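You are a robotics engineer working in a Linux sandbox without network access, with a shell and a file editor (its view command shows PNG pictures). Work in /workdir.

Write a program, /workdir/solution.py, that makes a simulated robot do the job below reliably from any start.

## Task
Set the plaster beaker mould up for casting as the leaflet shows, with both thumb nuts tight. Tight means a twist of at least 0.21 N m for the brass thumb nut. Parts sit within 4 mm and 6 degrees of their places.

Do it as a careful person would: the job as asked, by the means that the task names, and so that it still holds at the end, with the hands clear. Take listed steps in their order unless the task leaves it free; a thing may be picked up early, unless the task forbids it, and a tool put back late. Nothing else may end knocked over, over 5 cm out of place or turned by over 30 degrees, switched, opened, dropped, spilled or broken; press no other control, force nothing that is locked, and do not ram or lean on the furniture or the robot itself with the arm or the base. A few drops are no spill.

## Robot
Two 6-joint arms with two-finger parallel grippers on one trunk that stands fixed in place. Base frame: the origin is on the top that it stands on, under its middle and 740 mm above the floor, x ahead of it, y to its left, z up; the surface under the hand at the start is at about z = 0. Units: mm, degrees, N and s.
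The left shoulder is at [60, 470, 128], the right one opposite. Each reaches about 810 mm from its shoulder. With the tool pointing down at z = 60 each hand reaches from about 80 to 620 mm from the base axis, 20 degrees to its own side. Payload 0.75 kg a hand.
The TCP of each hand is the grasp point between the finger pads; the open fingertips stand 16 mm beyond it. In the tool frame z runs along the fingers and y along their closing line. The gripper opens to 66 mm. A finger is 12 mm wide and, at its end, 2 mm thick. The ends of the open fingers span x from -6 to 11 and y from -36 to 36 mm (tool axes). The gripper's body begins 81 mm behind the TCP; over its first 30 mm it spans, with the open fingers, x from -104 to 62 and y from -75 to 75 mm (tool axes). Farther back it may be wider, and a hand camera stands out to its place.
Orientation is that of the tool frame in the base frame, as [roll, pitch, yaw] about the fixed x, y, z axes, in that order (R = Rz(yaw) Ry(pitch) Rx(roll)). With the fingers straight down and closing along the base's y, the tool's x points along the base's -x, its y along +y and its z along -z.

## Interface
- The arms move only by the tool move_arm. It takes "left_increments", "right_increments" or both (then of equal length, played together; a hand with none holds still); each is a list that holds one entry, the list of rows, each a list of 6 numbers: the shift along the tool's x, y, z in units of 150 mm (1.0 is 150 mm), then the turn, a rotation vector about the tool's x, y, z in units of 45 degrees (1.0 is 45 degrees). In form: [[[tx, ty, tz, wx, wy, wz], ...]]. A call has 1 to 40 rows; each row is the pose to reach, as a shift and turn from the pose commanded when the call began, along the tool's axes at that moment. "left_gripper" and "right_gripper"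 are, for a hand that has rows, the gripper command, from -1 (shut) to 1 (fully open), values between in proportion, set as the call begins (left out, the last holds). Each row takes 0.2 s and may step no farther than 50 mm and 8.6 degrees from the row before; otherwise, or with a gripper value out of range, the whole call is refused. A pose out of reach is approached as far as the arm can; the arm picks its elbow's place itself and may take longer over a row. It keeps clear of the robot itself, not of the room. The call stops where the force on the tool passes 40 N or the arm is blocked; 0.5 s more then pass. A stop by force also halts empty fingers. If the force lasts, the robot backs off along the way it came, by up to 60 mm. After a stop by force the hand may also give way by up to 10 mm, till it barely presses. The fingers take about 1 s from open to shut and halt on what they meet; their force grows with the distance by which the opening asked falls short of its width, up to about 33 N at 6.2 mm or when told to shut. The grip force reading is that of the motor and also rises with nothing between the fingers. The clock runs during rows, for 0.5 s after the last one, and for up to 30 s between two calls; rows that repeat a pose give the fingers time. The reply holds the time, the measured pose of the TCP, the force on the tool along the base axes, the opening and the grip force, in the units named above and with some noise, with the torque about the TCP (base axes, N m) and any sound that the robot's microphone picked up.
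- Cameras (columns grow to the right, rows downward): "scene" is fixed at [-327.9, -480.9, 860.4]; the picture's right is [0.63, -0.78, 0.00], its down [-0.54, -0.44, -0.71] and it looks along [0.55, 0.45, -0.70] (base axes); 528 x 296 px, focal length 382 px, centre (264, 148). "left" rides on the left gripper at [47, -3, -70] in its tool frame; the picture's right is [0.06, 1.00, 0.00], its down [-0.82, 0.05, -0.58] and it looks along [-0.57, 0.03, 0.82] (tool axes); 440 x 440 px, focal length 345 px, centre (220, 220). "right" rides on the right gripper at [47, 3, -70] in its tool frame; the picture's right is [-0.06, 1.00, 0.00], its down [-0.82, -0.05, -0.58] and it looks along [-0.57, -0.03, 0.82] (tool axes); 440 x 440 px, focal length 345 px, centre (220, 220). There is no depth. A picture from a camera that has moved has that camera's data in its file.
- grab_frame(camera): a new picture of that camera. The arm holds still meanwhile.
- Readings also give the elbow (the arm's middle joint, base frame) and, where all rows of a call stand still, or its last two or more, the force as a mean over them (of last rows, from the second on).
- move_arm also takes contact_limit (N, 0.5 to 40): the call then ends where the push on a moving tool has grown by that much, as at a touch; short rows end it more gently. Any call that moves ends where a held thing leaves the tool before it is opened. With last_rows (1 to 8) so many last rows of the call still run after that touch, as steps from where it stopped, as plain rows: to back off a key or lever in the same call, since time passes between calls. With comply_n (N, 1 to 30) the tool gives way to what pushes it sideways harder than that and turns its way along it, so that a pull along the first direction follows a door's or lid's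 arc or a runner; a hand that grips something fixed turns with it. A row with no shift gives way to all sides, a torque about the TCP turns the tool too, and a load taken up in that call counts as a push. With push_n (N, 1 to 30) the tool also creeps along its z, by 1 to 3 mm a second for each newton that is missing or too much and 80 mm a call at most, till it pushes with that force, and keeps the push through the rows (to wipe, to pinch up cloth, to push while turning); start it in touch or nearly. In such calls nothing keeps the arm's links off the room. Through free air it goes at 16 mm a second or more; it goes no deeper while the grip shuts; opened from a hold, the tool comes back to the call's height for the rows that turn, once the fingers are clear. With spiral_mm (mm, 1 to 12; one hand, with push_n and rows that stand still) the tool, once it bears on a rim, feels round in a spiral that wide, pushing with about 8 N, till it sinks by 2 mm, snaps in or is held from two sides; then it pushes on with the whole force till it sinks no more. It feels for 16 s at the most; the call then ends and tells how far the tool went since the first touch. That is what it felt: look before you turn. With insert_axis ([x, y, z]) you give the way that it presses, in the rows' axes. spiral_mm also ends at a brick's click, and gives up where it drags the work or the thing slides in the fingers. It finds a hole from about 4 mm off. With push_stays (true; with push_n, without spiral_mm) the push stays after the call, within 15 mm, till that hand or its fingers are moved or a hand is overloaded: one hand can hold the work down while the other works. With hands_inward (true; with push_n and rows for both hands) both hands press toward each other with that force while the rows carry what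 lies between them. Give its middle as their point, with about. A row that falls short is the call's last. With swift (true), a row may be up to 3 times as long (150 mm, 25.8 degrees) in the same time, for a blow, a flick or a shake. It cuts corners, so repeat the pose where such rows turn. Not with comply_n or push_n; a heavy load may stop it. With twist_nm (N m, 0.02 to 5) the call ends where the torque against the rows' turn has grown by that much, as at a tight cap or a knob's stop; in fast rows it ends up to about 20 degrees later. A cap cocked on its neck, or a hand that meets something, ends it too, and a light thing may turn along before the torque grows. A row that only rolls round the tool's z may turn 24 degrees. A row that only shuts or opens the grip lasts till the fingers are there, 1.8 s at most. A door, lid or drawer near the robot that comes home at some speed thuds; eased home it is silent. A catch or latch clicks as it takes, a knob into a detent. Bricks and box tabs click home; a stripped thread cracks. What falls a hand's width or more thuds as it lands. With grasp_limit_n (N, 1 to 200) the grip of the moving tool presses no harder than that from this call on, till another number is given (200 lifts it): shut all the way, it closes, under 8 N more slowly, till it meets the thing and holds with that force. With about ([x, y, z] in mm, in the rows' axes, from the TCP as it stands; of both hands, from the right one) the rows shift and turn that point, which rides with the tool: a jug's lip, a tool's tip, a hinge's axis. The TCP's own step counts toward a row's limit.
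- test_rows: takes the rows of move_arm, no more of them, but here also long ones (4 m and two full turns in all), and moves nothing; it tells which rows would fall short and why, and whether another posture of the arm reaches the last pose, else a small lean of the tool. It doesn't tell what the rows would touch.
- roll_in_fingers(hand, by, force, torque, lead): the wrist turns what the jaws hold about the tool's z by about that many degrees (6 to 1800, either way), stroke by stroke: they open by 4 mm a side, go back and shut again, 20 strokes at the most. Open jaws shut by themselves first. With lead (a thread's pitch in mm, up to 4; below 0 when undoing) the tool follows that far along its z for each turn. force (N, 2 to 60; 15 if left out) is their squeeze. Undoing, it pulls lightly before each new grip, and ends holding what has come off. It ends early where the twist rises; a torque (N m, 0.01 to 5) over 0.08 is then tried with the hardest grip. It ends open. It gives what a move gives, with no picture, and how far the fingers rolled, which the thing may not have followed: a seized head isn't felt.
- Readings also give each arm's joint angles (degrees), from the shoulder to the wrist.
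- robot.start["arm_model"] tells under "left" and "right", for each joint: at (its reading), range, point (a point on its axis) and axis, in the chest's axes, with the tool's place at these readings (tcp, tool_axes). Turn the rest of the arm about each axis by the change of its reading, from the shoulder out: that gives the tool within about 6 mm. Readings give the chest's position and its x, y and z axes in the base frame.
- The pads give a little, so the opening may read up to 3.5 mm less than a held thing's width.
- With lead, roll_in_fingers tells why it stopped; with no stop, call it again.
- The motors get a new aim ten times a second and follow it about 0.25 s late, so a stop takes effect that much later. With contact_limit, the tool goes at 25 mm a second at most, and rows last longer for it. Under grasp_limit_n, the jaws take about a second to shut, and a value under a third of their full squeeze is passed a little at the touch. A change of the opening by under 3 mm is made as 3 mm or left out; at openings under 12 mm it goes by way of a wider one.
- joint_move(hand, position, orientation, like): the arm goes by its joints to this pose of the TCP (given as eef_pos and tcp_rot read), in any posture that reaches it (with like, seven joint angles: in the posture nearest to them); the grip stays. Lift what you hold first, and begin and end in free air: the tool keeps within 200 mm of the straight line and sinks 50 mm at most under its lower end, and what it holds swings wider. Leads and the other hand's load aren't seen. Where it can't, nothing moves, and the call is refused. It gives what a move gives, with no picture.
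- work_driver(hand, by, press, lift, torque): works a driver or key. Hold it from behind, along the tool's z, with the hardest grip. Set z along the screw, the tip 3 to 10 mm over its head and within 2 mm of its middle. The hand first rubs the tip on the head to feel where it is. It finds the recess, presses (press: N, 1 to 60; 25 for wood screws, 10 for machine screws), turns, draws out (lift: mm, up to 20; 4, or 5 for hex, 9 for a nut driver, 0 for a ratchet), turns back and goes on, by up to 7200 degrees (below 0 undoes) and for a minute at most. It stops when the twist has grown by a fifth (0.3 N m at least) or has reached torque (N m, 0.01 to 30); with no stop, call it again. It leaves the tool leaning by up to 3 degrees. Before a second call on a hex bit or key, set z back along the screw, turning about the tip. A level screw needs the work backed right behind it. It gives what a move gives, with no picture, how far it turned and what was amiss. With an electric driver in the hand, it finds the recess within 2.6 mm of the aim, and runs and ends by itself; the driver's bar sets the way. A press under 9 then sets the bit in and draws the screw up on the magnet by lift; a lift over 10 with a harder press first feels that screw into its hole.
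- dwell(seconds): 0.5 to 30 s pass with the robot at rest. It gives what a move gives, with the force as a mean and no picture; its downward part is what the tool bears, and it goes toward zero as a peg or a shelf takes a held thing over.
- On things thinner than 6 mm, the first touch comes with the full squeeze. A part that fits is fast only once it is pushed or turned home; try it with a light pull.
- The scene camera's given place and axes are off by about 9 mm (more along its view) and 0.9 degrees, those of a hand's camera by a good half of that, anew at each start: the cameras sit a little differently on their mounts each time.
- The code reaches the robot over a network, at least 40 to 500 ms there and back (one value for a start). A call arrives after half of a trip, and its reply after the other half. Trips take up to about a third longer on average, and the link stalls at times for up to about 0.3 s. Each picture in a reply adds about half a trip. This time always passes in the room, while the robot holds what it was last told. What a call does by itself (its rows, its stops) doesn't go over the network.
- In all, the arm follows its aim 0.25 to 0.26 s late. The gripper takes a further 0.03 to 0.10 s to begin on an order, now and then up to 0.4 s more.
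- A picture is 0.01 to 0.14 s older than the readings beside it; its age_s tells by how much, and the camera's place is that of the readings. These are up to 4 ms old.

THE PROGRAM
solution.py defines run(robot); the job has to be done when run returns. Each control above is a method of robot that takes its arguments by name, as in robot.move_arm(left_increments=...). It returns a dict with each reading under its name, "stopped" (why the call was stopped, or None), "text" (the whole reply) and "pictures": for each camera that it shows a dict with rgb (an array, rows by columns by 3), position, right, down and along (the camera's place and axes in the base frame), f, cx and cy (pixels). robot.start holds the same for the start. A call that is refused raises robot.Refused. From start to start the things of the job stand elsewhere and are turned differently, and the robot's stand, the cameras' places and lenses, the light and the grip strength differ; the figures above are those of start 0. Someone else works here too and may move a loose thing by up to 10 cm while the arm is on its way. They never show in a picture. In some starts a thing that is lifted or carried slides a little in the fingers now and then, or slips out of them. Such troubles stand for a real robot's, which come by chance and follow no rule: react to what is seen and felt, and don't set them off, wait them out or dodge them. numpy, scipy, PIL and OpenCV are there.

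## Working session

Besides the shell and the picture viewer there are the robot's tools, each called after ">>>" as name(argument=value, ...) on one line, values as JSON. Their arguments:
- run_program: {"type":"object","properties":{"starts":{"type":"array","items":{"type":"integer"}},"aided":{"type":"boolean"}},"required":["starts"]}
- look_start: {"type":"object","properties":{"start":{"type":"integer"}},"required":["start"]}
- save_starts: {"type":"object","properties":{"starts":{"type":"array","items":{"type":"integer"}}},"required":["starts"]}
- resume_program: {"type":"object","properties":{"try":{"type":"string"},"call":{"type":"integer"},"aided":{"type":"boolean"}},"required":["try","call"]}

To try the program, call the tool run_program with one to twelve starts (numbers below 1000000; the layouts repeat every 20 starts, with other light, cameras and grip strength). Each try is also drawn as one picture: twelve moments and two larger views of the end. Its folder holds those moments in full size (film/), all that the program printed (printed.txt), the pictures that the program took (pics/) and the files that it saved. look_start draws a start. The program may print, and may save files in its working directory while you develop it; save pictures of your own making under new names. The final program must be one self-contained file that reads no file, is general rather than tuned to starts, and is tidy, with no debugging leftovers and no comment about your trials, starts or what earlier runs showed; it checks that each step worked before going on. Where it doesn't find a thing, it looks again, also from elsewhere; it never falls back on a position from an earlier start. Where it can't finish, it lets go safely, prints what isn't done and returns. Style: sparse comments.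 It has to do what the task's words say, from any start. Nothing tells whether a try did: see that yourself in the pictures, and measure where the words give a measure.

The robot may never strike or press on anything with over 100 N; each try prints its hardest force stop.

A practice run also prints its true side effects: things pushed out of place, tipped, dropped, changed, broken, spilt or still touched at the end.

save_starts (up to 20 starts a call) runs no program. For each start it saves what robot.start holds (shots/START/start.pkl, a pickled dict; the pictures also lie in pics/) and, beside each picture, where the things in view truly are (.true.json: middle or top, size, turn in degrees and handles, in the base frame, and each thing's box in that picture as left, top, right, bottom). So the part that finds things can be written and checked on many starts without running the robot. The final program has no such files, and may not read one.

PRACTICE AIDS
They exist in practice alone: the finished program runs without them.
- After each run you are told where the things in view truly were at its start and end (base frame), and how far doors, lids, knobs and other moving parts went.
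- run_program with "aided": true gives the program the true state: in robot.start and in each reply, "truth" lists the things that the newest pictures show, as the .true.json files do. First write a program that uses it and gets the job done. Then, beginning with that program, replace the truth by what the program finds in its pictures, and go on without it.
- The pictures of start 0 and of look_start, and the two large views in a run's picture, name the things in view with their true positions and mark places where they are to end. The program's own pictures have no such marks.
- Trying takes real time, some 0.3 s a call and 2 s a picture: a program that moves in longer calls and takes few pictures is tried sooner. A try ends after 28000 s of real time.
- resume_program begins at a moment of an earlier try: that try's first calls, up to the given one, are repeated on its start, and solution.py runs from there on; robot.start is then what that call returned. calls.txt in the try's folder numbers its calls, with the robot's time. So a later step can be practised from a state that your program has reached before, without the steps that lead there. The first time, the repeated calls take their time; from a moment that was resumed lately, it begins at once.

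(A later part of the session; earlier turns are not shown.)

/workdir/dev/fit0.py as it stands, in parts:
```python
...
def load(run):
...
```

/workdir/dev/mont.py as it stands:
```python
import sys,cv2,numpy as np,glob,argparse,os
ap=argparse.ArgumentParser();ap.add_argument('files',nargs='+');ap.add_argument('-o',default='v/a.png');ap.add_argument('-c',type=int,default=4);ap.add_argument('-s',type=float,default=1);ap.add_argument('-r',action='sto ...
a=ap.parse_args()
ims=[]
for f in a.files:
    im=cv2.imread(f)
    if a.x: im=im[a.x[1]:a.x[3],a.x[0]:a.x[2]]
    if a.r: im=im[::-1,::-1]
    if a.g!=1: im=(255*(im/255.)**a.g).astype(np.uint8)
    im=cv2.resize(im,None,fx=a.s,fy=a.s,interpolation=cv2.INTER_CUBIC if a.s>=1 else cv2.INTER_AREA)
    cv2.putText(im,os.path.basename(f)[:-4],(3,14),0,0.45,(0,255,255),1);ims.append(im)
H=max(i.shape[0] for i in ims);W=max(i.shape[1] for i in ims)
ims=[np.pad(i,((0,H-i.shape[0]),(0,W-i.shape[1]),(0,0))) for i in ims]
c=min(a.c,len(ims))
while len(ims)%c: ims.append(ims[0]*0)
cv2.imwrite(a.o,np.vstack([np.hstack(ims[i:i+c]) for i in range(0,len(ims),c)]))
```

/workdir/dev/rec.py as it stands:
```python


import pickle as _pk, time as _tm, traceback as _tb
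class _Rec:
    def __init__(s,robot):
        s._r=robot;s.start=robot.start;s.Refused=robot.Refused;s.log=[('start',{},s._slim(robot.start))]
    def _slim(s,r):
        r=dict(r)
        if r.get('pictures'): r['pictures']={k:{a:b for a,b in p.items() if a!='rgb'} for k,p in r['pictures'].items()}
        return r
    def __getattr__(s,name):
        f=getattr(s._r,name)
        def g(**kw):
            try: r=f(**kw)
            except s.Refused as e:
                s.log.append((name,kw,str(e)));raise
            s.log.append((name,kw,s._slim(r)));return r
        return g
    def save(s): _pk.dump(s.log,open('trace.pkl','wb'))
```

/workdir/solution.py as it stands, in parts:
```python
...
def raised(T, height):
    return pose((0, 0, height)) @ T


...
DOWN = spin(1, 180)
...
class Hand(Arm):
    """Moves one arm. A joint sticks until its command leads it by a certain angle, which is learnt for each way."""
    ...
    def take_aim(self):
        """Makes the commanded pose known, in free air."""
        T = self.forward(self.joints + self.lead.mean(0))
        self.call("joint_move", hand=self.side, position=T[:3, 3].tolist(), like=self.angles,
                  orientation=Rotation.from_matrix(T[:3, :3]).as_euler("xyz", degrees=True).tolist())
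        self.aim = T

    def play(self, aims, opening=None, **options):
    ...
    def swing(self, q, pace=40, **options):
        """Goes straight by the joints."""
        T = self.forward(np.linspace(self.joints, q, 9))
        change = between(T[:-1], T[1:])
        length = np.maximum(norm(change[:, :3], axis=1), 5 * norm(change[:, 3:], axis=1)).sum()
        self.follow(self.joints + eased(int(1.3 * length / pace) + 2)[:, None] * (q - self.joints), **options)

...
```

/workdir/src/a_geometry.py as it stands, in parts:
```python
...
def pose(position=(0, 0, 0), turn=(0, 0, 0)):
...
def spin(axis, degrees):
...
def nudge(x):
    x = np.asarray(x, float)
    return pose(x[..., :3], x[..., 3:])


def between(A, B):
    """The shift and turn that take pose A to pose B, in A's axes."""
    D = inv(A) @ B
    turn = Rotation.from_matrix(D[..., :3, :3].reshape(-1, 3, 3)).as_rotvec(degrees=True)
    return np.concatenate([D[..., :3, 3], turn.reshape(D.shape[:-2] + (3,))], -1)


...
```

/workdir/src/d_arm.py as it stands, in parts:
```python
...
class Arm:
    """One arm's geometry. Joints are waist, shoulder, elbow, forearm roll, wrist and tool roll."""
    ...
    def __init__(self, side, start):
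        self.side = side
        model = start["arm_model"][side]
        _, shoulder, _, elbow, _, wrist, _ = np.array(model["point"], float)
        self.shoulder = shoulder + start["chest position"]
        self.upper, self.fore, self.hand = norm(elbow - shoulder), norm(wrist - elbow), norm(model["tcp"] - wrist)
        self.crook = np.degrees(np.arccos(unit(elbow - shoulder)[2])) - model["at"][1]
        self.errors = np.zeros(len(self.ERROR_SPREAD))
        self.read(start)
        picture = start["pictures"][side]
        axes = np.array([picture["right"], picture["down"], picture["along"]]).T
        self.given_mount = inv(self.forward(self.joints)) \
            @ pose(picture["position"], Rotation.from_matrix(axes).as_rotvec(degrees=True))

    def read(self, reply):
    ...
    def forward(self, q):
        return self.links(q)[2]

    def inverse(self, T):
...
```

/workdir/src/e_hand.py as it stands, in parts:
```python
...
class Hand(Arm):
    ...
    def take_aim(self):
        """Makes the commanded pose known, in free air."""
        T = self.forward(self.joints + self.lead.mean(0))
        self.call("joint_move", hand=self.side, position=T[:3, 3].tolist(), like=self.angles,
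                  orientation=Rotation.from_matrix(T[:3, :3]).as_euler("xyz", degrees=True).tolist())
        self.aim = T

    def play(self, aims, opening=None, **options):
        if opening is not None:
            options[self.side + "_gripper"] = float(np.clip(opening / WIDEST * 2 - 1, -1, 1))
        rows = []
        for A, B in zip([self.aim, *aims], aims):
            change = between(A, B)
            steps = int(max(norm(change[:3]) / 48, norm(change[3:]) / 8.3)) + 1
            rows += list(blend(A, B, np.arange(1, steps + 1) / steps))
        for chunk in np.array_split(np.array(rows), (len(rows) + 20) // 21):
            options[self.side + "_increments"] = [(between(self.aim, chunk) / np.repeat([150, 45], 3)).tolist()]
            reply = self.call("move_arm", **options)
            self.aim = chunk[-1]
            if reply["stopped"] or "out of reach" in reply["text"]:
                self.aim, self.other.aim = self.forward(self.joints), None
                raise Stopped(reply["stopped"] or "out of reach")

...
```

```bash
cd /workdir; cat >> dev/lib.py <<'EOF'
def trace(run):
    d=glob.glob(f'/workdir/runs/{run}')[0];L=pickle.load(open(d+'/trace.pkl','rb'));n=-1
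    for i,(name,kw,r) in enumerate(L):
        if isinstance(r,str): continue
        n+=1
        for k,p in (r.get('pictures') or {}).items():
            for j in (i,n):
                f=f'{d}/pics/{j:03d}_{k}.png'
                if os.path.exists(f): p['file']=f;break
    return L
def pic(p): return dict(p,rgb=cv2.imread(p['file'])[...,::-1])
EOF
cat > /tmp/a.py <<'EOF'
exec(open('/workdir/dev/lib.py').read())
L=trace('009_start2');E=pickle.load(open('/workdir/runs/009_start2/extra.pkl','rb'))
for tag,side,n,q,qc,qd,lead,way in E[:16]: print(tag,side[0],n,qc-q,way.astype(int),'' if qd is None else q-qd)
print([l[2]['text'] for l in L if l[0]=='joint_move'][0])
a=Arm('left',L[0][2]);aim=None;q0=None
for i,(name,kw,r) in enumerate(L[:48]):
    if name=='joint_move' and kw['hand']=='left': aim=pose(kw['position'],Rotation.from_euler('xyz',kw['orientation'],degrees=True).as_rotvec(degrees=True))
    if 'left_increments' in kw and aim is not None:
        aim=aim@nudge(np.array(kw['left_increments'][0][-1])*np.repeat([150,45],3));a.read(r);c=a.inverse(aim)
        if i>28: print(i,len(kw['left_increments'][0]),'dcmd',c-c0,'dq',a.joints-q0,'e',c-a.joints,a.force)
        q0=a.joints;c0=c
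EOF
python3 /tmp/a.py; python3 dev/mont.py $(ls runs/009_start2/pics/*.png | grep -v 000_) -r -s 0.7 -c 5
```

```text
pre l 3 [-0.26  0.71 -0.34  0.58  0.37 -0.37] [ 1  1 -1 -1  1  1] 
aim l 4 [-0.24 -0.11 -0.19  0.27  0.24 -0.13] [ 1  1 -1 -1  1  1] 
pre r 6 [ 0.98  0.65  0.15 -0.46  0.13  1.18] [-1  1  1 -1  1 -1] 
aim r 7 [ 0.37 -0.25 -0.01 -0.14  0.1   0.13] [-1  1  1 -1  1 -1] 
survey l 8 [ 0.   -1.25 -0.38  0.17 -0.15 -0.06] [-1 -1 -1  1 -1 -1] [-0.27  0.24  0.07  0.21  0.19 -0.25]
survey l 10 [-0.11 -1.12 -0.61  0.06 -0.06  0.3 ] [-1 -1 -1 -1 -1  1] [ 0.01 -0.04  0.25  0.17 -0.01 -0.39]
survey l 12 [-0.38  0.18 -0.8   0.06 -0.01 -0.04] [-1  1 -1 -1  0  1] [0.27 0.54 0.3  0.06 0.16 0.19]
survey l 14 [ 0.02 -0.34 -0.32 -0.01 -0.66 -0.04] [-1  1 -1 -1 -1 -1] [-0.29  1.06 -0.36  0.09  0.6  -0.05]
survey l 16 [ 0.33 -2.32  0.03 -0.07 -0.19  0.04] [ 1 -1  1 -1 -1  1] [-0.34  0.83 -0.2   0.1  -0.23  0.01]
survey l 18 [ 0.6  -2.17  0.2  -0.09  0.27  0.16] [ 1 -1  1 -1  1  0] [-0.4   0.18 -0.25  0.06 -0.04 -0.17]
base l 20 [-0.05 -2.06  0.36  0.05 -0.51 -0.06] [-1 -1  1  1 -1 -1] [ 0.21 -0.03 -0.25  0.03  0.24 -0.  ]
base l 22 [ 0.26 -1.69  0.11 -0.41  0.26  0.25] [ 1 -1  1 -1  1  1] [ 0.11 -0.39  0.14  0.33 -0.08 -0.2 ]
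base l 24 [ 0.05 -1.54 -0.87  0.18  0.2   0.23] [ 1 -1 -1  1  1  1] [ 0.25 -0.31  0.59 -0.23  0.03 -0.07]
base l 26 [-0.13 -0.16 -0.81 -0.1  -0.29  0.28] [-1  1 -1 -1 -1  1] [ 0.03  0.18  0.18 -0.1  -0.1  -0.08]
survey r 48 [ 0.34 -1.43 -0.15 -0.14 -0.28  0.27] [ 1 -1 -1 -1 -1  1] [ 0.14  0.39  0.01 -0.22  0.2   0.21]
survey r 50 [ 0.38 -1.08 -0.14  0.02  0.16  0.18] [ 1 -1  0  1 -1 -1] [ 0.04 -0.19  0.15 -0.03 -0.35  0.22]
time_s: 5.8
left_eef_pos: [259.7, 469.7, 299.2]
left_tcp_rot: [-179.2, -18.4, 179.7]
left_wrist_force: [0.7, 0.8, 2.5]
left_torque: [-0.01, 0.02, -0.01]
left_width: 66.0
left_grasp_force: 0.0
left_joint angles: [-0.5, -17.1, 0.0, 96.3, 0.6, 119.3, -0.5]
left_elbow: [28.0, 469.9, 432.1]
right_eef_pos: [334.6, -117.4, 233.8]
right_tcp_rot: [-179.3, -0.4, -180.0]
right_wrist_force: [3.1, 3.5, 4.1]
right_torque: [-0.15, 0.14, -0.01]
right_width: 66.0
right_grasp_force: 0.0
right_joint angles: [52.2, 18.7, 0.0, 63.5, -0.1, 98.6, 52.1]
right_elbow: [154.0, -349.0, 392.9]
chest position: [-0.2, 0.1, 127.9]
chest axes: [[1.0, 0.0, 0.0], [0.0, 1.0, 0.0], [0.0, 0.0, 1.0]]
29 5 dcmd [ 0.13 -2.33  6.26 -0.29 -5.58 -0.12] dq [ 0.03 -0.67  5.4  -0.2  -5.03  0.  ] e [-0.01 -1.79 -0.06 -0.07 -0.28 -0.27] [ 5.  -6.7  3.5]
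30 1 dcmd [ 0.03  0.84 -0.39  0.22  0.72 -0.1 ] dq [ 0.01 -0.11  0.29  0.    0.02 -0.29] e [-0.   -0.84 -0.75  0.15  0.42 -0.09] [ 0.2 -0.3 -1.6]
31 1 dcmd [ 0.01 -0.11  0.29  0.   -0.83  0.35] dq [-0.02  0.01 -0.01  0.1   0.   -0.01] e [ 0.03 -0.96 -0.45  0.05 -0.41  0.27] [-0.6  1.1 -1.7]
32 1 dcmd [-0.02  0.01 -0.01 -0.21 -0.09  0.06] dq [-0.04  0.02  0.01 -0.1  -0.43  0.45] e [ 0.05 -0.97 -0.46 -0.06 -0.07 -0.13] [ 1.1 -0.7 -1.6]
33 1 dcmd [-0.04  0.02  0.01  0.29  0.75 -0.46] dq [ 0.06  0.05 -0.07  0.    0.21 -0.24] e [-0.05 -1.   -0.39  0.23  0.47 -0.35] [ 0.3 -1.3 -0.3]
34 1 dcmd [ 0.06  0.05 -0.07 -0.15  0.13 -0.03] dq [-0.05  0.02 -0.03  0.1   0.21 -0.34] e [ 0.06 -0.97 -0.43 -0.02  0.39 -0.05] [ 0.5 -1.7  0.5]
35 1 dcmd [-0.05  0.02 -0.03  0.08 -0.28  0.3 ] dq [-0.01 -0.09  0.11 -0.    0.18  0.09] e [ 0.02 -0.86 -0.57  0.06 -0.06  0.16] [-1.5  1.1 -2.5]
36 4 dcmd [-0.01 -1.04  2.56  0.01 -2.06 -0.16] dq [-0.01  0.04  1.53  0.2  -1.58  0.1 ] e [ 0.02 -1.95  0.45 -0.13 -0.55 -0.1 ] [ 4.7 -5.4  3.1]
37 6 dcmd [  0.    28.41 -47.85  -0.11  20.65   0.11] dq [ -0.1   25.9  -44.85  -0.31  18.96  -0.05] e [ 0.12  0.57 -2.54  0.07  1.15  0.07] [-7.1 10.  -8.3]
38 5 dcmd [ 0.12 -4.62 11.05  0.26 -7.72  0.11] dq [ 0.13 -1.48  8.54  0.22 -6.26  0.3 ] e [ 0.12 -2.58 -0.03  0.11 -0.31 -0.13] [  7.3 -10.6   5.9]
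39 1 dcmd [-0.26 -0.58  0.05 -0.23 -0.13 -0.3 ] dq [ 0.01 -0.85  0.67 -0.   -0.63 -0.09] e [-0.15 -2.32 -0.65 -0.12  0.19 -0.34] [ 5.3 -6.8  2.7]
40 1 dcmd [-0.02 -0.07 -1.32 -0.06  1.09 -0.09] dq [-0.   -0.09 -0.57  0.    0.85 -0.  ] e [-0.16 -2.3  -1.41 -0.18  0.43 -0.42] [-0.3  0.7 -4.1]
41 1 dcmd [ 0.14  1.09  0.5  -0.12 -0.99 -0.08] dq [-0.01  0.01 -0.1  -0.1  -0.51 -0.44] e [-0.01 -1.22 -0.81 -0.2  -0.06 -0.06] [ 2.5 -4.2  2.5]
42 1 dcmd [-0.01  0.01 -0.1  -0.    0.83  0.34] dq [ 0.   -0.07  0.12 -0.21 -0.15  0.34] e [-0.02 -1.14 -1.04  0.01  0.92 -0.07] [ 4.4 -6.2  3.5]
43 1 dcmd [ 0.   -0.07  0.12  0.29  0.06 -0.17] dq [ 0.    0.02 -0.08  0.1   0.66 -0.07] e [-0.02 -1.24 -0.83  0.2   0.33 -0.17] [-0.2  0.2 -1. ]
44 1 dcmd [ 0.    0.02 -0.08  0.04 -0.9   0.16] dq [ 0.    0.11 -0.31  0.21  0.09 -0.14] e [-0.03 -1.32 -0.61  0.03 -0.66  0.13] [-3.7  4.8 -4. ]
45 4 dcmd [ 0.   -1.79  3.53 -0.03 -2.32 -0.16] dq [ 0.02 -0.51  2.63  0.   -2.52  0.01] e [-0.04 -2.6   0.29 -0.   -0.46 -0.05] [  7.7 -10.2   6.2]
46 16 dcmd [ 54.42 -44.45  47.45  -0.19  15.73   0.26] dq [ 53.79 -45.88  47.72  -0.25  14.95  -0.  ] e [ 0.59 -1.18  0.02  0.06  0.32  0.21] [ 6.  -0.6  3.2]
```

View /workdir/v/a.png

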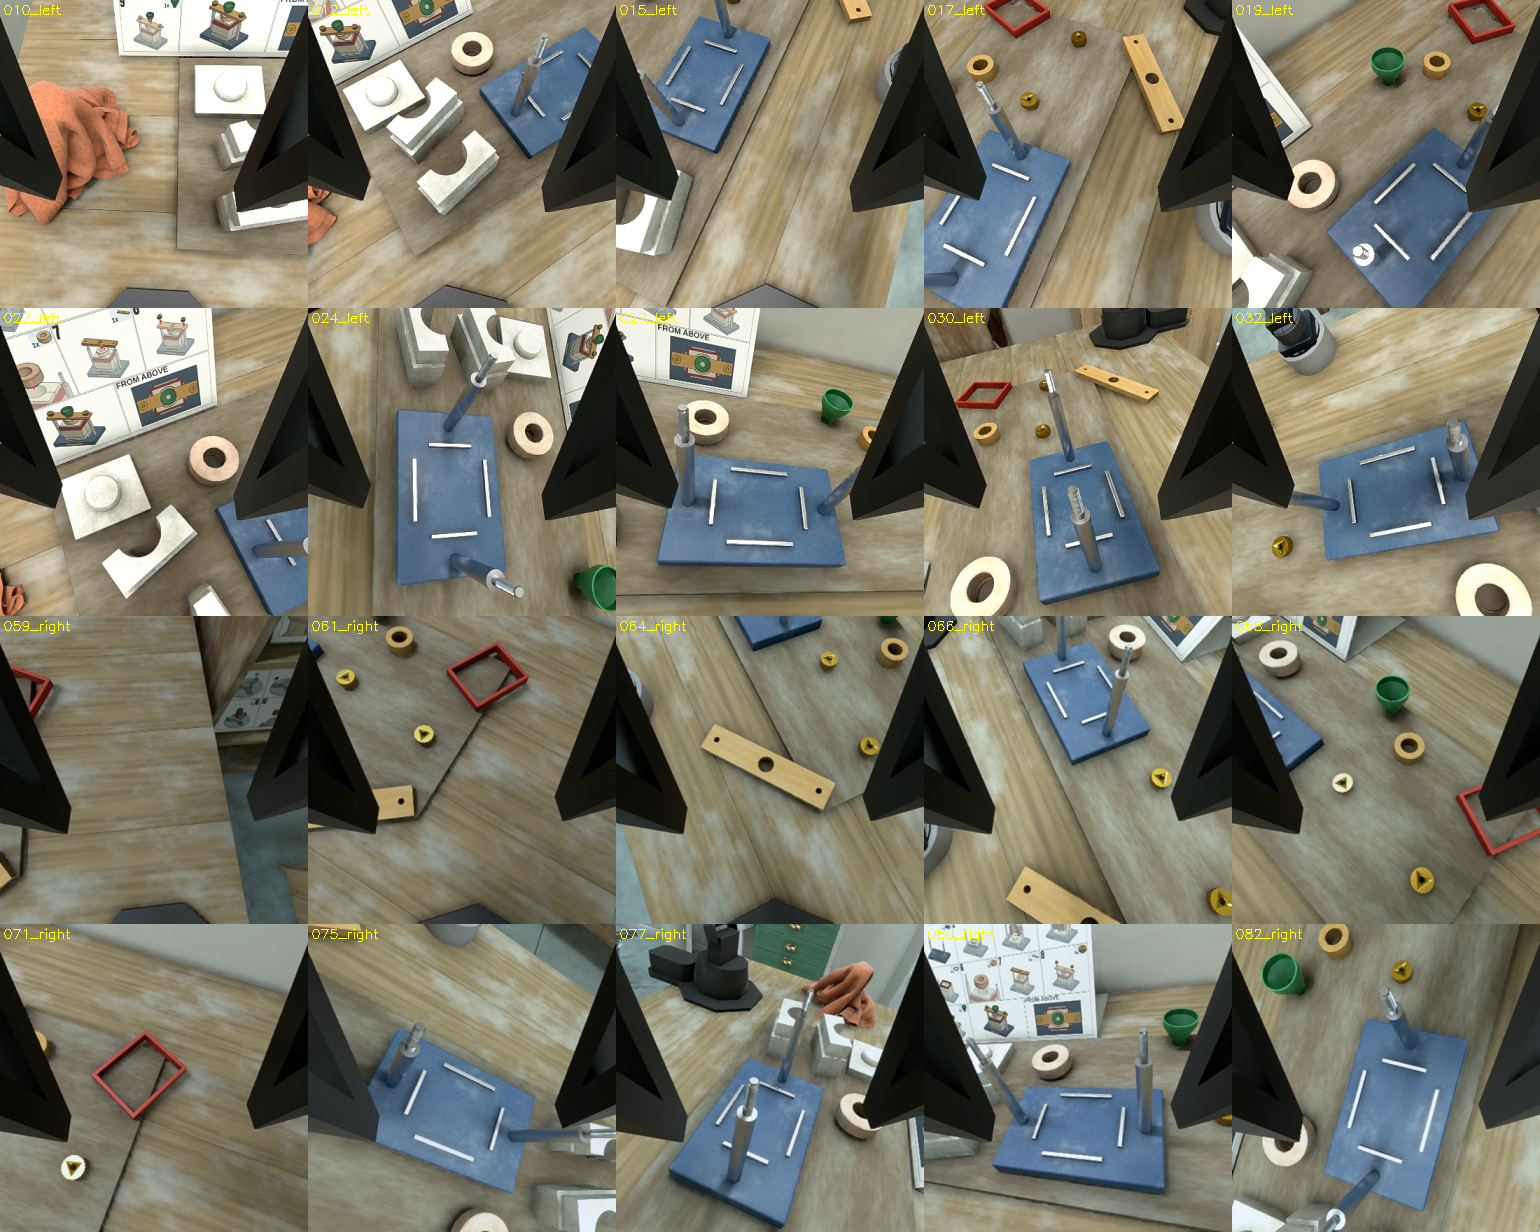

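```bash
cd /workdir && cat > /tmp/a.py <<'EOF'
exec(open('/workdir/dev/lib.py').read())
def jac(a,q):
    T=a.forward(q);D=between(T,a.forward(q+np.eye(6)*.01))/.01
    return np.c_[D[:,:3]@T[:3,:3].T/1000*57.296,D[:,3:]@T[:3,:3].T]
for s in range(3):
  L=trace(f'009_start{s}')
  for side in ('left','right'):
    a=Arm(side,L[0][2]);aim=None;R=[]
    for i,(name,kw,r) in enumerate(L):
        if name=='joint_move' and kw['hand']==side: aim=pose(kw['position'],Rotation.from_euler('xyz',kw['orientation'],degrees=True).as_rotvec(degrees=True))
        if aim is None or name!='move_arm': continue
        own=side+'_increments' in kw
        if own: aim=aim@nudge(np.array(kw[side+'_increments'][0][-1])*np.repeat([150,45],3))
        a.read(r);c=a.inverse(aim);R.append((i,own,c-a.joints,-jac(a,a.joints)@np.r_[a.force,a.torque],a.joints))
    own=np.array([r[1] for r in R]);e=np.array([r[2] for r in R]);t=np.array([r[3] for r in R]);q=np.array([r[4] for r in R])
    G=np.c_[np.ones(len(q)),np.sin(np.radians(q[:,1]+11.2)),np.sin(np.radians(q[:,1]+q[:,2])),np.sin(np.radians(q[:,1]+q[:,2]+q[:,4]))]
    res=[];K=[]
    for j in range(6):
        A=np.c_[t[:,j],G if j in(1,2) else G[:,:1]];k=np.linalg.lstsq(A[own],e[own,j],rcond=None)[0];res.append(e[:,j]-A@k);K.append(k)
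    res=np.array(res).T
    print(s,side,'deg/Nm',np.array([k[0] for k in K]),'sh',K[1][1:],'el',K[2][1:],'rms',res[own].std(0),'idle',np.diff(t[~own],axis=0).std(0)/1.41,'max t',abs(t).max(0))
    if s==2 and side=='left':
        for r,x in zip(R,res):
            if 28<r[0]<60: print(r[0],int(r[1]),r[2],r[3],x)
EOF
python3 /tmp/a.py
```

```text
0 left deg/Nm [ 0.16 -0.15  0.22  0.25  0.01  1.09] sh [ 31.99  -3.89 -32.8    2.35] el [ 0.19  0.28 -0.61  0.12] rms [0.19 0.69 0.19 0.13 0.27 0.21] idle [0.1  0.12 0.26 0.09 0.15 0.02] max t [0.45 2.04 3.11 0.23 2.64 0.05]
0 right deg/Nm [ 0.34 -1.07  0.2   0.25 -0.    3.42] sh [ 12.59  -1.77 -14.11   2.37] el [-1.32 -0.    1.06  0.31] rms [0.21 0.64 0.25 0.13 0.2  0.21] idle [0.12 0.14 0.17 0.1  0.07 0.02] max t [0.49 1.12 2.71 0.37 2.31 0.09]
1 left deg/Nm [ 0.06 -0.1   0.16  0.35 -0.02 -0.46] sh [ 22.32  -2.55 -23.34   2.4 ] el [-4.89  0.55  4.45 -0.32] rms [0.17 0.65 0.21 0.12 0.29 0.2 ] idle [0.12 0.12 0.26 0.1  0.17 0.02] max t [0.62 1.31 2.87 0.3  2.21 0.06]
1 right deg/Nm [-0.06 -0.54  0.22  0.17 -0.01  1.45] sh [ 2.22 -2.09 -3.04  2.17] el [ 2.4  -0.32 -2.67  0.52] rms [0.17 0.8  0.17 0.1  0.31 0.2 ] idle [0.09 0.09 0.16 0.08 0.09 0.02] max t [0.49 1.57 2.84 0.25 2.4  0.07]
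2 left deg/Nm [ 0.53 -0.44  0.22  0.1  -0.04  0.55] sh [ 8.41 -1.2  -9.59  0.49] el [-17.21   0.1   16.96  -0.66] rms [0.17 0.7  0.31 0.13 0.43 0.19] idle [0.12 0.13 0.22 0.1  0.18 0.02] max t [0.36 2.05 3.26 0.27 2.4  0.05]
29 1 [-0.01 -1.79 -0.06 -0.07 -0.28 -0.27] [-0.08  0.12  2.3  -0.03  1.48  0.02] [ 0.01 -0.27 -0.27 -0.06 -0.28 -0.26]
30 1 [-0.   -0.84 -0.75  0.15  0.42 -0.09] [ 0.02 -0.53 -0.29  0.02  0.2  -0.02] [-0.03  0.39 -0.39  0.15  0.37 -0.06]
31 1 [ 0.03 -0.96 -0.45  0.05 -0.41  0.27] [-0.07 -0.54 -0.77 -0.   -0.29  0.01] [ 0.05  0.27  0.02  0.05 -0.48  0.28]
32 1 [ 0.05 -0.97 -0.46 -0.06 -0.07 -0.13] [-0.19 -0.86 -0.37 -0.14  0.14 -0.  ] [ 0.13  0.11 -0.08 -0.04 -0.12 -0.11]
33 1 [-0.05 -1.   -0.39  0.23  0.47 -0.35] [ 0.21 -0.11  0.28  0.14  0.4  -0.01] [-0.18  0.42 -0.15  0.22  0.43 -0.33]
34 1 [ 0.06 -0.97 -0.43 -0.02  0.39 -0.05] [0.2  0.15 0.6  0.16 0.5  0.02] [-0.07  0.56 -0.27 -0.03  0.36 -0.04]
35 1 [ 0.02 -0.86 -0.57  0.06 -0.06  0.16] [ 0.21 -0.7  -1.02  0.12 -0.31  0.01] [-0.11  0.3  -0.05  0.06 -0.13  0.17]
36 1 [ 0.02 -1.95  0.45 -0.13 -0.55 -0.1 ] [-0.22  0.17  2.02 -0.12  1.22 -0.03] [ 0.12 -0.38  0.26 -0.11 -0.55 -0.06]
37 1 [ 0.12  0.57 -2.54  0.07  1.15  0.07] [-0.07 -2.05 -3.19 -0.04 -2.28  0.05] [ 0.14  0.91 -0.37  0.08  1.    0.06]
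38 1 [ 0.12 -2.58 -0.03  0.11 -0.31 -0.13] [ 0.15  1.21  3.07  0.06  2.38 -0.02] [ 0.02 -0.42  0.07  0.11 -0.27 -0.1 ]
39 1 [-0.15 -2.32 -0.65 -0.12  0.19 -0.34] [-0.16  0.18  1.7  -0.09  1.61 -0.  ] [-0.09 -0.64 -0.23 -0.1   0.2  -0.32]
40 1 [-0.16 -2.3  -1.41 -0.18  0.43 -0.42] [-0.13 -1.74 -1.13 -0.09 -0.01  0.05] [-0.11 -1.51 -0.3  -0.17  0.37 -0.43]
41 1 [-0.01 -1.22 -0.81 -0.2  -0.06 -0.06] [ 0.21  0.43  1.11  0.07  0.8  -0.01] [-0.14  0.52 -0.19 -0.2  -0.08 -0.03]
42 1 [-0.02 -1.14 -1.04  0.01  0.92 -0.07] [ 0.01  0.81  1.95 -0.05  1.58  0.01] [-0.05  0.78 -0.6   0.02  0.93 -0.05]
43 1 [-0.02 -1.24 -0.83  0.2   0.33 -0.17] [ 0.05 -0.29 -0.17  0.06  0.1  -0.03] [-0.07  0.19  0.07  0.2   0.27 -0.13]
44 1 [-0.03 -1.32 -0.61  0.03 -0.66  0.13] [ 0.08 -1.34 -2.02  0.04 -1.38  0.01] [-0.09 -0.37  0.72  0.03 -0.78  0.14]
45 1 [-0.04 -2.6   0.29 -0.   -0.46 -0.05] [-0.17  1.37  3.26 -0.09  2.4   0.03] [ 0.03 -0.36  0.29  0.01 -0.42 -0.04]
46 1 [ 0.59 -1.18  0.02  0.06  0.32  0.21] [ 0.11 -0.25  1.69  0.13  1.15 -0.01] [ 0.52 -0.34  0.13  0.05  0.31  0.24]
47 0 [ 0.3  -1.14 -0.1   0.06  0.31  0.22] [ 0.13 -0.27  1.67  0.1   1.15  0.01] [ 0.21 -0.31 -0.    0.06  0.3   0.24]
49 0 [ 0.3  -1.14 -0.1   0.06  0.31  0.22] [-0.01 -0.15  1.55 -0.04  1.   -0.01] [ 0.28 -0.26  0.02  0.07  0.29  0.25]
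51 0 [ 0.3  -1.14 -0.1   0.06  0.31  0.22] [-0.05 -0.35  1.38 -0.08  1.02 -0.  ] [ 0.31 -0.35  0.06  0.07  0.3   0.24]
53 0 [ 0.3  -1.14 -0.1   0.06  0.31  0.22] [-0.01  0.05  1.61  0.01  0.86 -0.  ] [ 0.28 -0.17  0.01  0.06  0.29  0.24]
55 0 [ 0.3  -1.14 -0.1   0.06  0.31  0.22] [ 0.33 -0.28  1.32  0.27  1.   -0.02] [ 0.11 -0.32  0.07  0.04  0.29  0.25]
57 0 [ 0.3  -1.14 -0.1   0.06  0.31  0.22] [ 0.04 -0.06  1.76 -0.    1.    0.  ] [ 0.26 -0.22 -0.02  0.07  0.29  0.24]
59 0 [ 0.3  -1.14 -0.1   0.06  0.31  0.22] [ 0.   -0.17  1.49  0.04  0.97  0.03] [ 0.28 -0.27  0.04  0.06  0.29  0.23]
2 right deg/Nm [ 0.3  -0.48  0.22 -0.1  -0.03  5.68] sh [ 18.13  -2.66 -19.03   2.05] el [-8.42 -0.16  8.32  0.49] rms [0.18 0.78 0.47 0.12 0.45 0.26] idle [0.15 0.12 0.12 0.13 0.09 0.02] max t [0.73 1.76 3.31 0.35 2.92 0.08]
```

```bash
cd /workdir && cat > /tmp/a.py <<'EOF'
exec(open('/workdir/dev/lib.py').read())
def cam(p): return pose(p['position'],Rotation.from_matrix(np.array([p['right'],p['down'],p['along']]).T).as_rotvec(degrees=True))
for s in (0,2):
  L=trace(f'009_start{s}')
  for side in ('left',):
    a=Arm(side,L[0][2]);print(between(np.eye(4),a.given_mount),{k:v for k,v in L[0][2]['pictures'][side].items()})
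    for i,(name,kw,r) in enumerate(L):
        if name=='grab_frame':
            if kw['camera']==side:
                p=r['pictures'][side];print(i,a.joints-q0,a.inverse(cam(p)@inv(a.given_mount))-a.joints,p.get('age_s'),p.get('file','')[-12:])
        else: q0=a.joints;a.read(r)
print({k:v for k,v in L[9][2].items() if k!='truth'})
EOF
python3 /tmp/a.py; head -20 runs/009_start2/calls.txt; cat runs/007_start0/solution.py | sed -n '/def run/,$p'
```

```text
[ 48.44  -3.41 -70.85 -28.12 -26.45  83.61] {'position': array([301.1,  60.5, 303.9]), 'right': array([-0.06,  1.  ,  0.01]), 'down': array([0.82, 0.04, 0.57]), 'along': array([ 0.57,  0.05, -0.82]), 'f': 345.4, 'cx': 220.0, 'cy': 220.0, 'age_s': 0.023, 'file': '/workdir/runs/009_start0/pics/000_left.png'}
8 [-1.3   1.07 -0.02  1.03  0.34 -1.3 ] [ 0.02  0.05 -0.07 -0.    0.05 -0.02] 0.03 
10 [-34.    -0.89   0.27  -0.16  -0.19   0.67] [-0.22  0.11 -0.13 -0.02  0.09 -0.14] 0.039 010_left.png
12 [-35.35  -0.77   0.2   -0.2   -0.13  -0.34] [-0.19  0.07 -0.07 -0.08  0.   -0.1 ] 0.038 012_left.png
14 [ -0.8   31.81 -35.39   0.14  -3.52   0.06] [-0.03  0.35 -0.5  -0.01  0.16 -0.03] 0.036 
16 [22.31 -0.15  0.01 -0.11 -0.36 -0.04] [ 0.05  0.04 -0.05 -0.03  0.05 -0.03] 0.019 
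18 [23.46 -4.23  5.89  0.09  2.05  0.4 ] [ 0.1   0.07 -0.07 -0.04  0.01 -0.07] 0.022 
20 [ -42.54    3.07    3.16    3.51  -44.49 -143.87] [ 0.01 -0.03 -0.    0.   -0.02  0.03] 0.024 020_left.png
22 [  7.3   -5.53   8.13 -13.46  11.69  93.41] [ 0.03  0.04 -0.1  -0.08  0.11  0.06] 0.038 022_left.png
24 [ 12.88  -2.11  -0.59   7.75   3.44 111.95] [-0.11 -0.1   0.01  0.03  0.04 -0.1 ] 0.041 
26 [ -2.21   6.18  -4.9   -2.16 -16.49  83.14] [-0.01 -0.17  0.3   0.06 -0.17  0.05] 0.031 
[ 48.43  -3.67 -70.92 -28.09 -26.31  83.67] {'position': array([279.7, 133.2, 353.7]), 'right': array([-0.06,  1.  ,  0.01]), 'down': array([0.82, 0.04, 0.57]), 'along': array([ 0.57,  0.05, -0.82]), 'f': 345.4, 'cx': 220.0, 'cy': 220.0, 'age_s': 0.042, 'file': '/workdir/runs/009_start2/pics/000_left.png'}
8 [-0.6   0.06 -0.03  0.78  0.07 -0.56] [ 0.08  0.06 -0.01  0.04 -0.03  0.09] 0.032 
10 [-34.72  -0.27   0.18  -0.04  -0.21  -0.14] [-0.01  0.11 -0.12 -0.11  0.09  0.04] 0.047 010_left.png
12 [-34.74   0.58   0.04  -0.1    0.18   0.58] [-0.1   0.03 -0.05 -0.13 -0.02  0.05] 0.03 012_left.png
14 [ -0.56  30.87 -35.31   0.03  -3.26  -0.24] [ 0.07  0.17 -0.26 -0.2   0.   -0.05] 0.031 
16 [21.95 -0.23  0.16  0.01 -0.83  0.06] [ 0.07  0.09 -0.1  -0.21 -0.02 -0.08] 0.029 
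18 [22.93 -4.52  5.94 -0.05  2.08 -0.18] [ 0.11  0.08 -0.02 -0.16  0.14 -0.05] 0.052 
20 [ -39.36  -13.96   24.39    4.82  -48.91 -146.33] [-0.03 -0.06  0.07  0.04  0.04 -0.07] 0.037 
22 [  9.6   -5.43   6.08 -14.47  13.56  96.74] [ 0.09 -0.01  0.03 -0.08 -0.04  0.12] 0.025 022_left.png
24 [ 16.33  -1.71  -0.82   6.75   3.56 114.91] [-0.06  0.08 -0.17 -0.06  0.33  0.11] 0.025 024_left.png
26 [ -3.28   6.35  -3.13  -2.77 -18.04  82.95] [-0.01  0.03 -0.16 -0.02  0.34  0.17] 0.045 
{'stopped': None, 'text': "time_s: 15.6\nleft_eef_pos: [223.4, 356.2, 299.1]\nleft_tcp_rot: [179.7, -18.2, 145.5]\nleft_wrist_force: [-0.4, -0.4, -2.3]\nleft_torque: [0.13, 0.12, 0.0]\nleft_width: 66.0\nleft_grasp_force: 0.0\nleft_joint angles: [35.0, -17.4, 0.0, 96.5, -0.2, 119.2, 0.3]\nleft_elbow: [33.1, 489.0, 432.1]\nright_eef_pos: [260.1, -472.9, 298.7]\nright_tcp_rot: [179.5, -18.6, -179.9]\nright_wrist_force: [3.0, -0.2, 2.8]\nright_torque: [0.08, 0.08, 0.0]\nright_width: 66.0\nright_grasp_force: 0.0\nright_joint angles: [-1.0, -17.0, 0.0, 96.3, 0.2, 119.4, -1.0]\nright_elbow: [29.0, -468.9, 432.2]\nleft joints allow a turn about the tool's z of: [170.0, -170.0]\nchest position: [-0.2, 0.1, 127.9]\nchest axes: [[1.0, 0.0, 0.0], [0.0, 1.0, 0.0], [0.0, 0.0, 1.0]]", 'time_s': 15.6, 'left_eef_pos': [223.4, 356.2, 299.1], 'left_tcp_rot': [179.7, -18.2, 145.5], 'left_wrist_force': [-0.4, -0.4, -2.3], 'left_torque': [0.13, 0.12, 0.0], 'left_width': 66.0, 'left_grasp_force': 0.0, 'left_joint angles': [35.0, -17.4, 0.0, 96.5, -0.2, 119.2, 0.3], 'left_elbow': [33.1, 489.0, 432.1], 'right_eef_pos': [260.1, -472.9, 298.7], 'right_tcp_rot': [179.5, -18.6, -179.9], 'right_wrist_force': [3.0, -0.2, 2.8], 'right_torque': [0.08, 0.08, 0.0], 'right_width': 66.0, 'right_grasp_force': 0.0, 'right_joint angles':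 [-1.0, -17.0, 0.0, 96.3, 0.2, 119.4, -1.0], 'right_elbow': [29.0, -468.9, 432.2], "left joints allow a turn about the tool's z of": [170.0, -170.0], 'chest position': [-0.2, 0.1, 127.9], 'chest axes': [[1.0, 0.0, 0.0], [0.0, 1.0, 0.0], [0.0, 0.0, 1.0]], 'pictures': {}}
1 2.6 s move_arm
2 4.9 s move_arm
3 5.8 s joint_move
4 8.7 s move_arm
5 11.0 s move_arm
6 12.0 s joint_move
7 13.3 s move_arm
8 13.4 s grab_frame
9 15.6 s move_arm
10 15.8 s grab_frame
11 18.3 s move_arm
12 18.5 s grab_frame
13 20.6 s move_arm
14 20.8 s grab_frame
15 23.0 s move_arm
16 23.1 s grab_frame
17 25.1 s move_arm
18 25.3 s grab_frame
19 30.1 s move_arm
20 30.2 s grab_frame
def run(robot):
    b=Bot(robot);rng=np.random.default_rng(1)
    h='right'
    b.go(h,b.high(h,b.cmd[h]));T=T_(DOWN,[480,-250,150]);b.go(h,T)
    q0=ik(h,T);st=np.array([.06,.15,.1,.08,.08,.1])
    for k in list(range(0,15))+list(range(15,-15,-1))+list(range(-15,15))+[15]*5+[-15,15]*5+[0,15,0,-15]*2:
        b.go(h,fk(h,q0+st*k),hold=0,tag='ramp')
    b.save()
```

```bash
cd /workdir && cat > /tmp/a.py <<'EOF'
exec(open('/workdir/dev/lib.py').read())
L=trace('009_start0');print({k:np.array(v).tolist() for k,v in L[8][2]['pictures']['left'].items()})
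W=520;H=170;im=np.full((H*6,W*3,3),255,np.uint8)
for s in range(3):
    st=pickle.load(open(f'/workdir/shots/{s}/start.pkl','rb'));a=Arm('right',st)
    M=[m for m in pickle.load(open(f'/workdir/runs/007_start{s}/log.pkl','rb'))[1] if m['tag']=='ramp']
    C=[];Q=[]
    for m in M: a.read(m['read']);Q.append(a.joints);C.append(a.inverse(m['cmd']))
    C=np.array(C);Q=np.array(Q);Q-=C[0];C-=C[0].copy()
    for j in range(6):
        sc=70/abs(C[:,j]).max()
        for X,col in((C,(200,0,0)),(Q-np.mean(Q-C,0),(0,0,220))):
            p=np.c_[s*W+5+np.arange(len(X))*5.2,j*H+H/2-X[:,j]*sc]
            cv2.polylines(im,[np.int32(p*8)],False,col,1,cv2.LINE_AA,3)
cv2.imwrite('/workdir/v/a.png',im)
EOF
python3 /tmp/a.py
```

```text
{'position': [239.3, 465.1, 379.8], 'right': [-0.0573, 0.9979, 0.0302], 'down': [0.9609, 0.0469, 0.273], 'along': [0.271, 0.0447, -0.9616], 'f': 345.4, 'cx': 220.0, 'cy': 220.0, 'age_s': 0.03}
```

View /workdir/v/a.png

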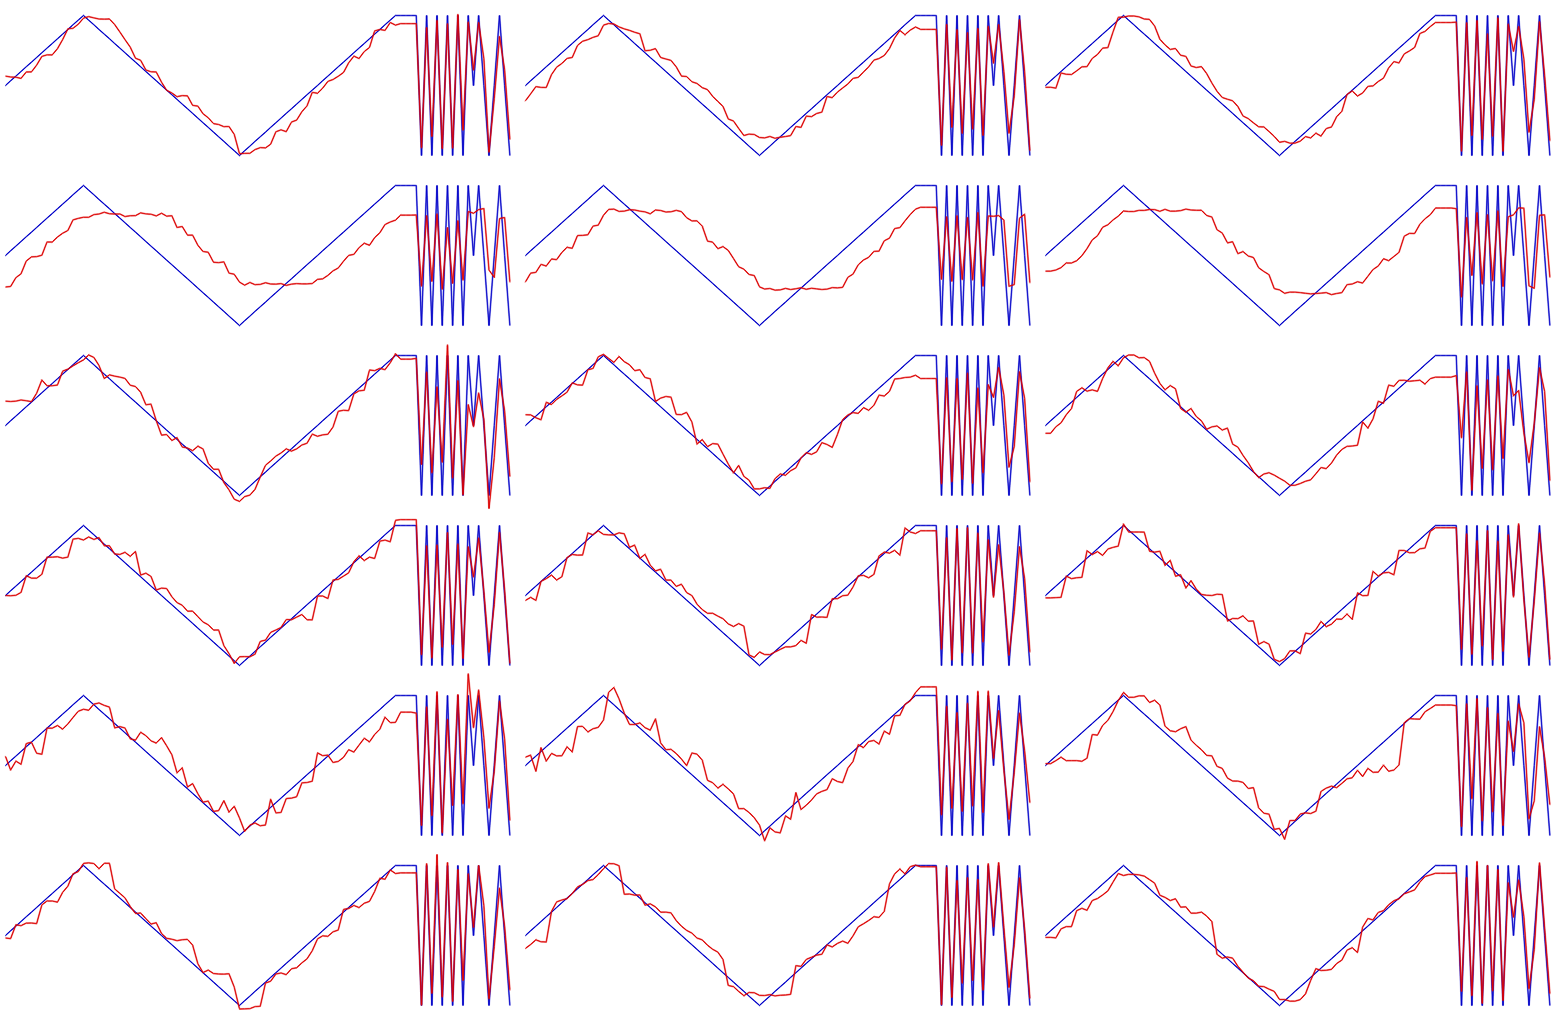

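```bash
cd /workdir && cat > /tmp/a.py <<'EOF'
exec(open('/workdir/dev/lib.py').read())
J=[];X=[];RJ=[];RX=[]
for s in range(3):
    st=pickle.load(open(f'/workdir/shots/{s}/start.pkl','rb'));a=Arm('right',st)
    M=[m for m in pickle.load(open(f'/workdir/runs/007_start{s}/log.pkl','rb'))[1] if m['tag']=='ramp']
    Q=[]
    for m in M: a.read(m['read']);Q.append(a.joints)
    Q=np.array(Q);C=a.inverse(np.array([m['cmd'] for m in M]));al=spin(2,-C[0,5])
    E=between(a.forward(C)@al,a.forward(Q)@al)
    for ix in ([80,82,84,86,88,93,97],[81,83,85,87,89,91,95]):
        J.append((Q-C)[ix]-(Q-C)[ix].mean(0));X.append(E[ix]-E[ix].mean(0))
    for ix in (slice(2,15),slice(31,45),slice(61,75)):
        RJ.append((Q-C)[ix]);RX.append(E[ix])
J=np.vstack(J);X=np.vstack(X);print(J.std(0),X.std(0));print(np.corrcoef(J.T));print(np.corrcoef(X.T))
for lag in (1,2,4,8): print(lag,np.vstack([r[lag:]-r[:-lag] for r in RJ]).std(0),np.vstack([r[lag:]-r[:-lag] for r in RX]).std(0))
EOF
python3 /tmp/a.py
```

```text
[0.08 0.15 0.27 0.1  0.17 0.17] [0.7  0.56 0.59 0.1  0.09 0.14]
[[ 1.    0.15 -0.15 -0.57  0.17  0.51]
 [ 0.15  1.   -0.91 -0.24  0.67  0.01]
 [-0.15 -0.91  1.    0.18 -0.84  0.04]
 [-0.57 -0.24  0.18  1.   -0.19 -0.42]
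 [ 0.17  0.67 -0.84 -0.19  1.    0.06]
 [ 0.51  0.01  0.04 -0.42  0.06  1.  ]]
[[ 1.   -0.04  0.17 -0.13  0.23  0.19]
 [-0.04  1.   -0.1   0.06  0.04 -0.09]
 [ 0.17 -0.1   1.    0.08  0.2   0.14]
 [-0.13  0.06  0.08  1.    0.21  0.11]
 [ 0.23  0.04  0.2   0.21  1.    0.2 ]
 [ 0.19 -0.09  0.14  0.11  0.2   1.  ]]
1 [0.05 0.14 0.14 0.14 0.15 0.14] [0.54 0.5  1.01 0.14 0.23 0.12]
2 [0.07 0.14 0.18 0.17 0.18 0.2 ] [0.64 0.57 1.02 0.17 0.25 0.17]
4 [0.07 0.16 0.21 0.14 0.22 0.23] [0.76 0.53 1.13 0.14 0.28 0.2 ]
8 [0.08 0.16 0.23 0.16 0.21 0.26] [0.79 0.67 1.31 0.17 0.3  0.22]
```

```bash
cd /workdir && cat > dev/t_noise.py <<'EOF'

def run(robot):
    robot=_Rec(robot);extra=[]
    try:
        L,h=Hand(robot,'left'),Hand(robot,'right');L.other,h.other=h,L
        h.aim=h.forward(h.joints)
        top=pose((520,-470,220))@DOWN
        for step,rows,n,hold in [(.2,1,14,0),(.6,1,14,0),(1.5,1,14,0),(4,1,14,0),(4,1,14,3),(4,4,14,0),(4,16,12,0)]:
            h.swing(h.inverse(top));h.take_aim();h.play([raised(top,-20)]*3)
            E=[];F=[]
            for k in range(n):
                A=[raised(h.aim,-step*(i+1)/rows) for i in range(rows)]
                h.play(A+A[-1:]*hold);E.append(between(h.aim,h.forward(h.joints)));F.append(h.force)
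            E=np.array(E);extra.append(E);t=np.arange(n);r=E-np.polyval(np.polyfit(t,E,1),t[:,None])
            print(step,rows,hold,r.std(0).round(2),E.mean(0).round(1),np.std(F,0).round(1))
    except Exception: _tb.print_exc()
    finally:
        robot.save();_pk.dump(extra,open('extra.pkl','wb'))
EOF
cat src/*.py dev/rec.py dev/t_noise.py > solution.py
```

```text
(no output)
```

>>> run_program(starts=[4], aided=true)

```text
start 4: the program ran to its end; ended at 172 s after 117 calls; force stops 0; side effects: none; picture: runs/010_start4/film.png
truly, at the start (base frame, mm): mould clamp base middle [369.0, 43.0, 101.0], turned 2.0 degrees; plaster foot block middle [460.0, 365.0, 29.0], turned -90.0 degrees; plaster mould half middle [352.0, 365.0, 50.0], turned -90.0 degrees; plaster mould half middle [238.0, 321.0, 50.0], turned 136.0 degrees; mould hoop middle [507.0, -235.0, 21.0], turned 25.0 degrees; plaster pouring collar middle [368.0, 180.0, 28.0], turned -150.0 degrees; wooden clamp bar middle [192.0, -226.0, 16.0], turned 27.0 degrees; slip funnel middle [465.0, -100.0, 43.0], turned -90.0 degrees; brass thumb nut middle [365.0, -94.0, 21.0], turned 76.0 degrees; brass thumb nut middle [330.0, -227.0, 21.0], turned -10.0 degrees; mould board middle [375.0, 75.0, 6.0], turned -90.0 degrees; wooden funnel ring middle [465.0, -100.0, 24.0], turned -90.0 degrees; mould leaflet middle [640.0, 345.0, 133.0], turned -90.0 degrees
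truly, at the end (base frame, mm): mould clamp base middle [369.0, 43.0, 101.0], turned 2.0 degrees; plaster foot block middle [460.0, 365.0, 29.0], turned -90.0 degrees; plaster mould half middle [352.0, 365.0, 50.0], turned -90.0 degrees; plaster mould half middle [238.0, 321.0, 50.0], turned 136.0 degrees; mould hoop middle [507.0, -235.0, 21.0], turned 25.0 degrees; plaster pouring collar middle [368.0, 180.0, 28.0], turned -150.0 degrees; wooden clamp bar middle [192.0, -226.0, 16.0], turned 27.0 degrees; slip funnel middle [465.0, -100.0, 43.0], turned -90.0 degrees; brass thumb nut middle [365.0, -94.0, 21.0], turned 76.0 degrees; brass thumb nut middle [330.0, -227.0, 21.0], turned -10.0 degrees; mould board middle [375.0, 75.0, 6.0], turned -90.0 degrees; wooden funnel ring middle [465.0, -100.0, 24.0], turned -90.0 degrees; mould leaflet middle [640.0, 345.0, 133.0], turned -90.0 degrees
0.2 1 0 [0.17 0.   0.31 0.   0.04 0.  ] [ 0.1 -0.9  4.7 -0.2  0.8  0. ] [1.4 0.5 0.9]
0.6 1 0 [0.19 0.06 0.44 0.   0.07 0.  ] [-0.3 -0.2  4.1  0.2  0.7  0.1] [0.8 0.3 0.6]
1.5 1 0 [0.31 0.08 0.51 0.   0.09 0.  ] [ 0.  -0.4  6.2  0.1  0.8 -0. ] [0.6 0.4 0.5]
4 1 0 [0.35 0.09 0.64 0.   0.1  0.  ] [ 0.   0.4  2.8 -0.2  0.6  0. ] [0.8 0.4 0.6]
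4 1 3 [0.28 0.09 0.79 0.   0.13 0.  ] [-0.1 -0.2  6.3 -0.   0.8  0. ] [0.6 0.1 0.2]
4 4 0 [0.3  0.07 1.03 0.   0.09 0.  ] [ 0.1 -0.1  4.7 -0.   0.8  0. ] [1.1 0.5 0.6]
4 16 0 [0.29 0.1  0.68 0.   0.08 0.  ] [ 0.3 -0.6  4.1  0.1  0.7 -0. ] [0.9 0.4 0.6]
```

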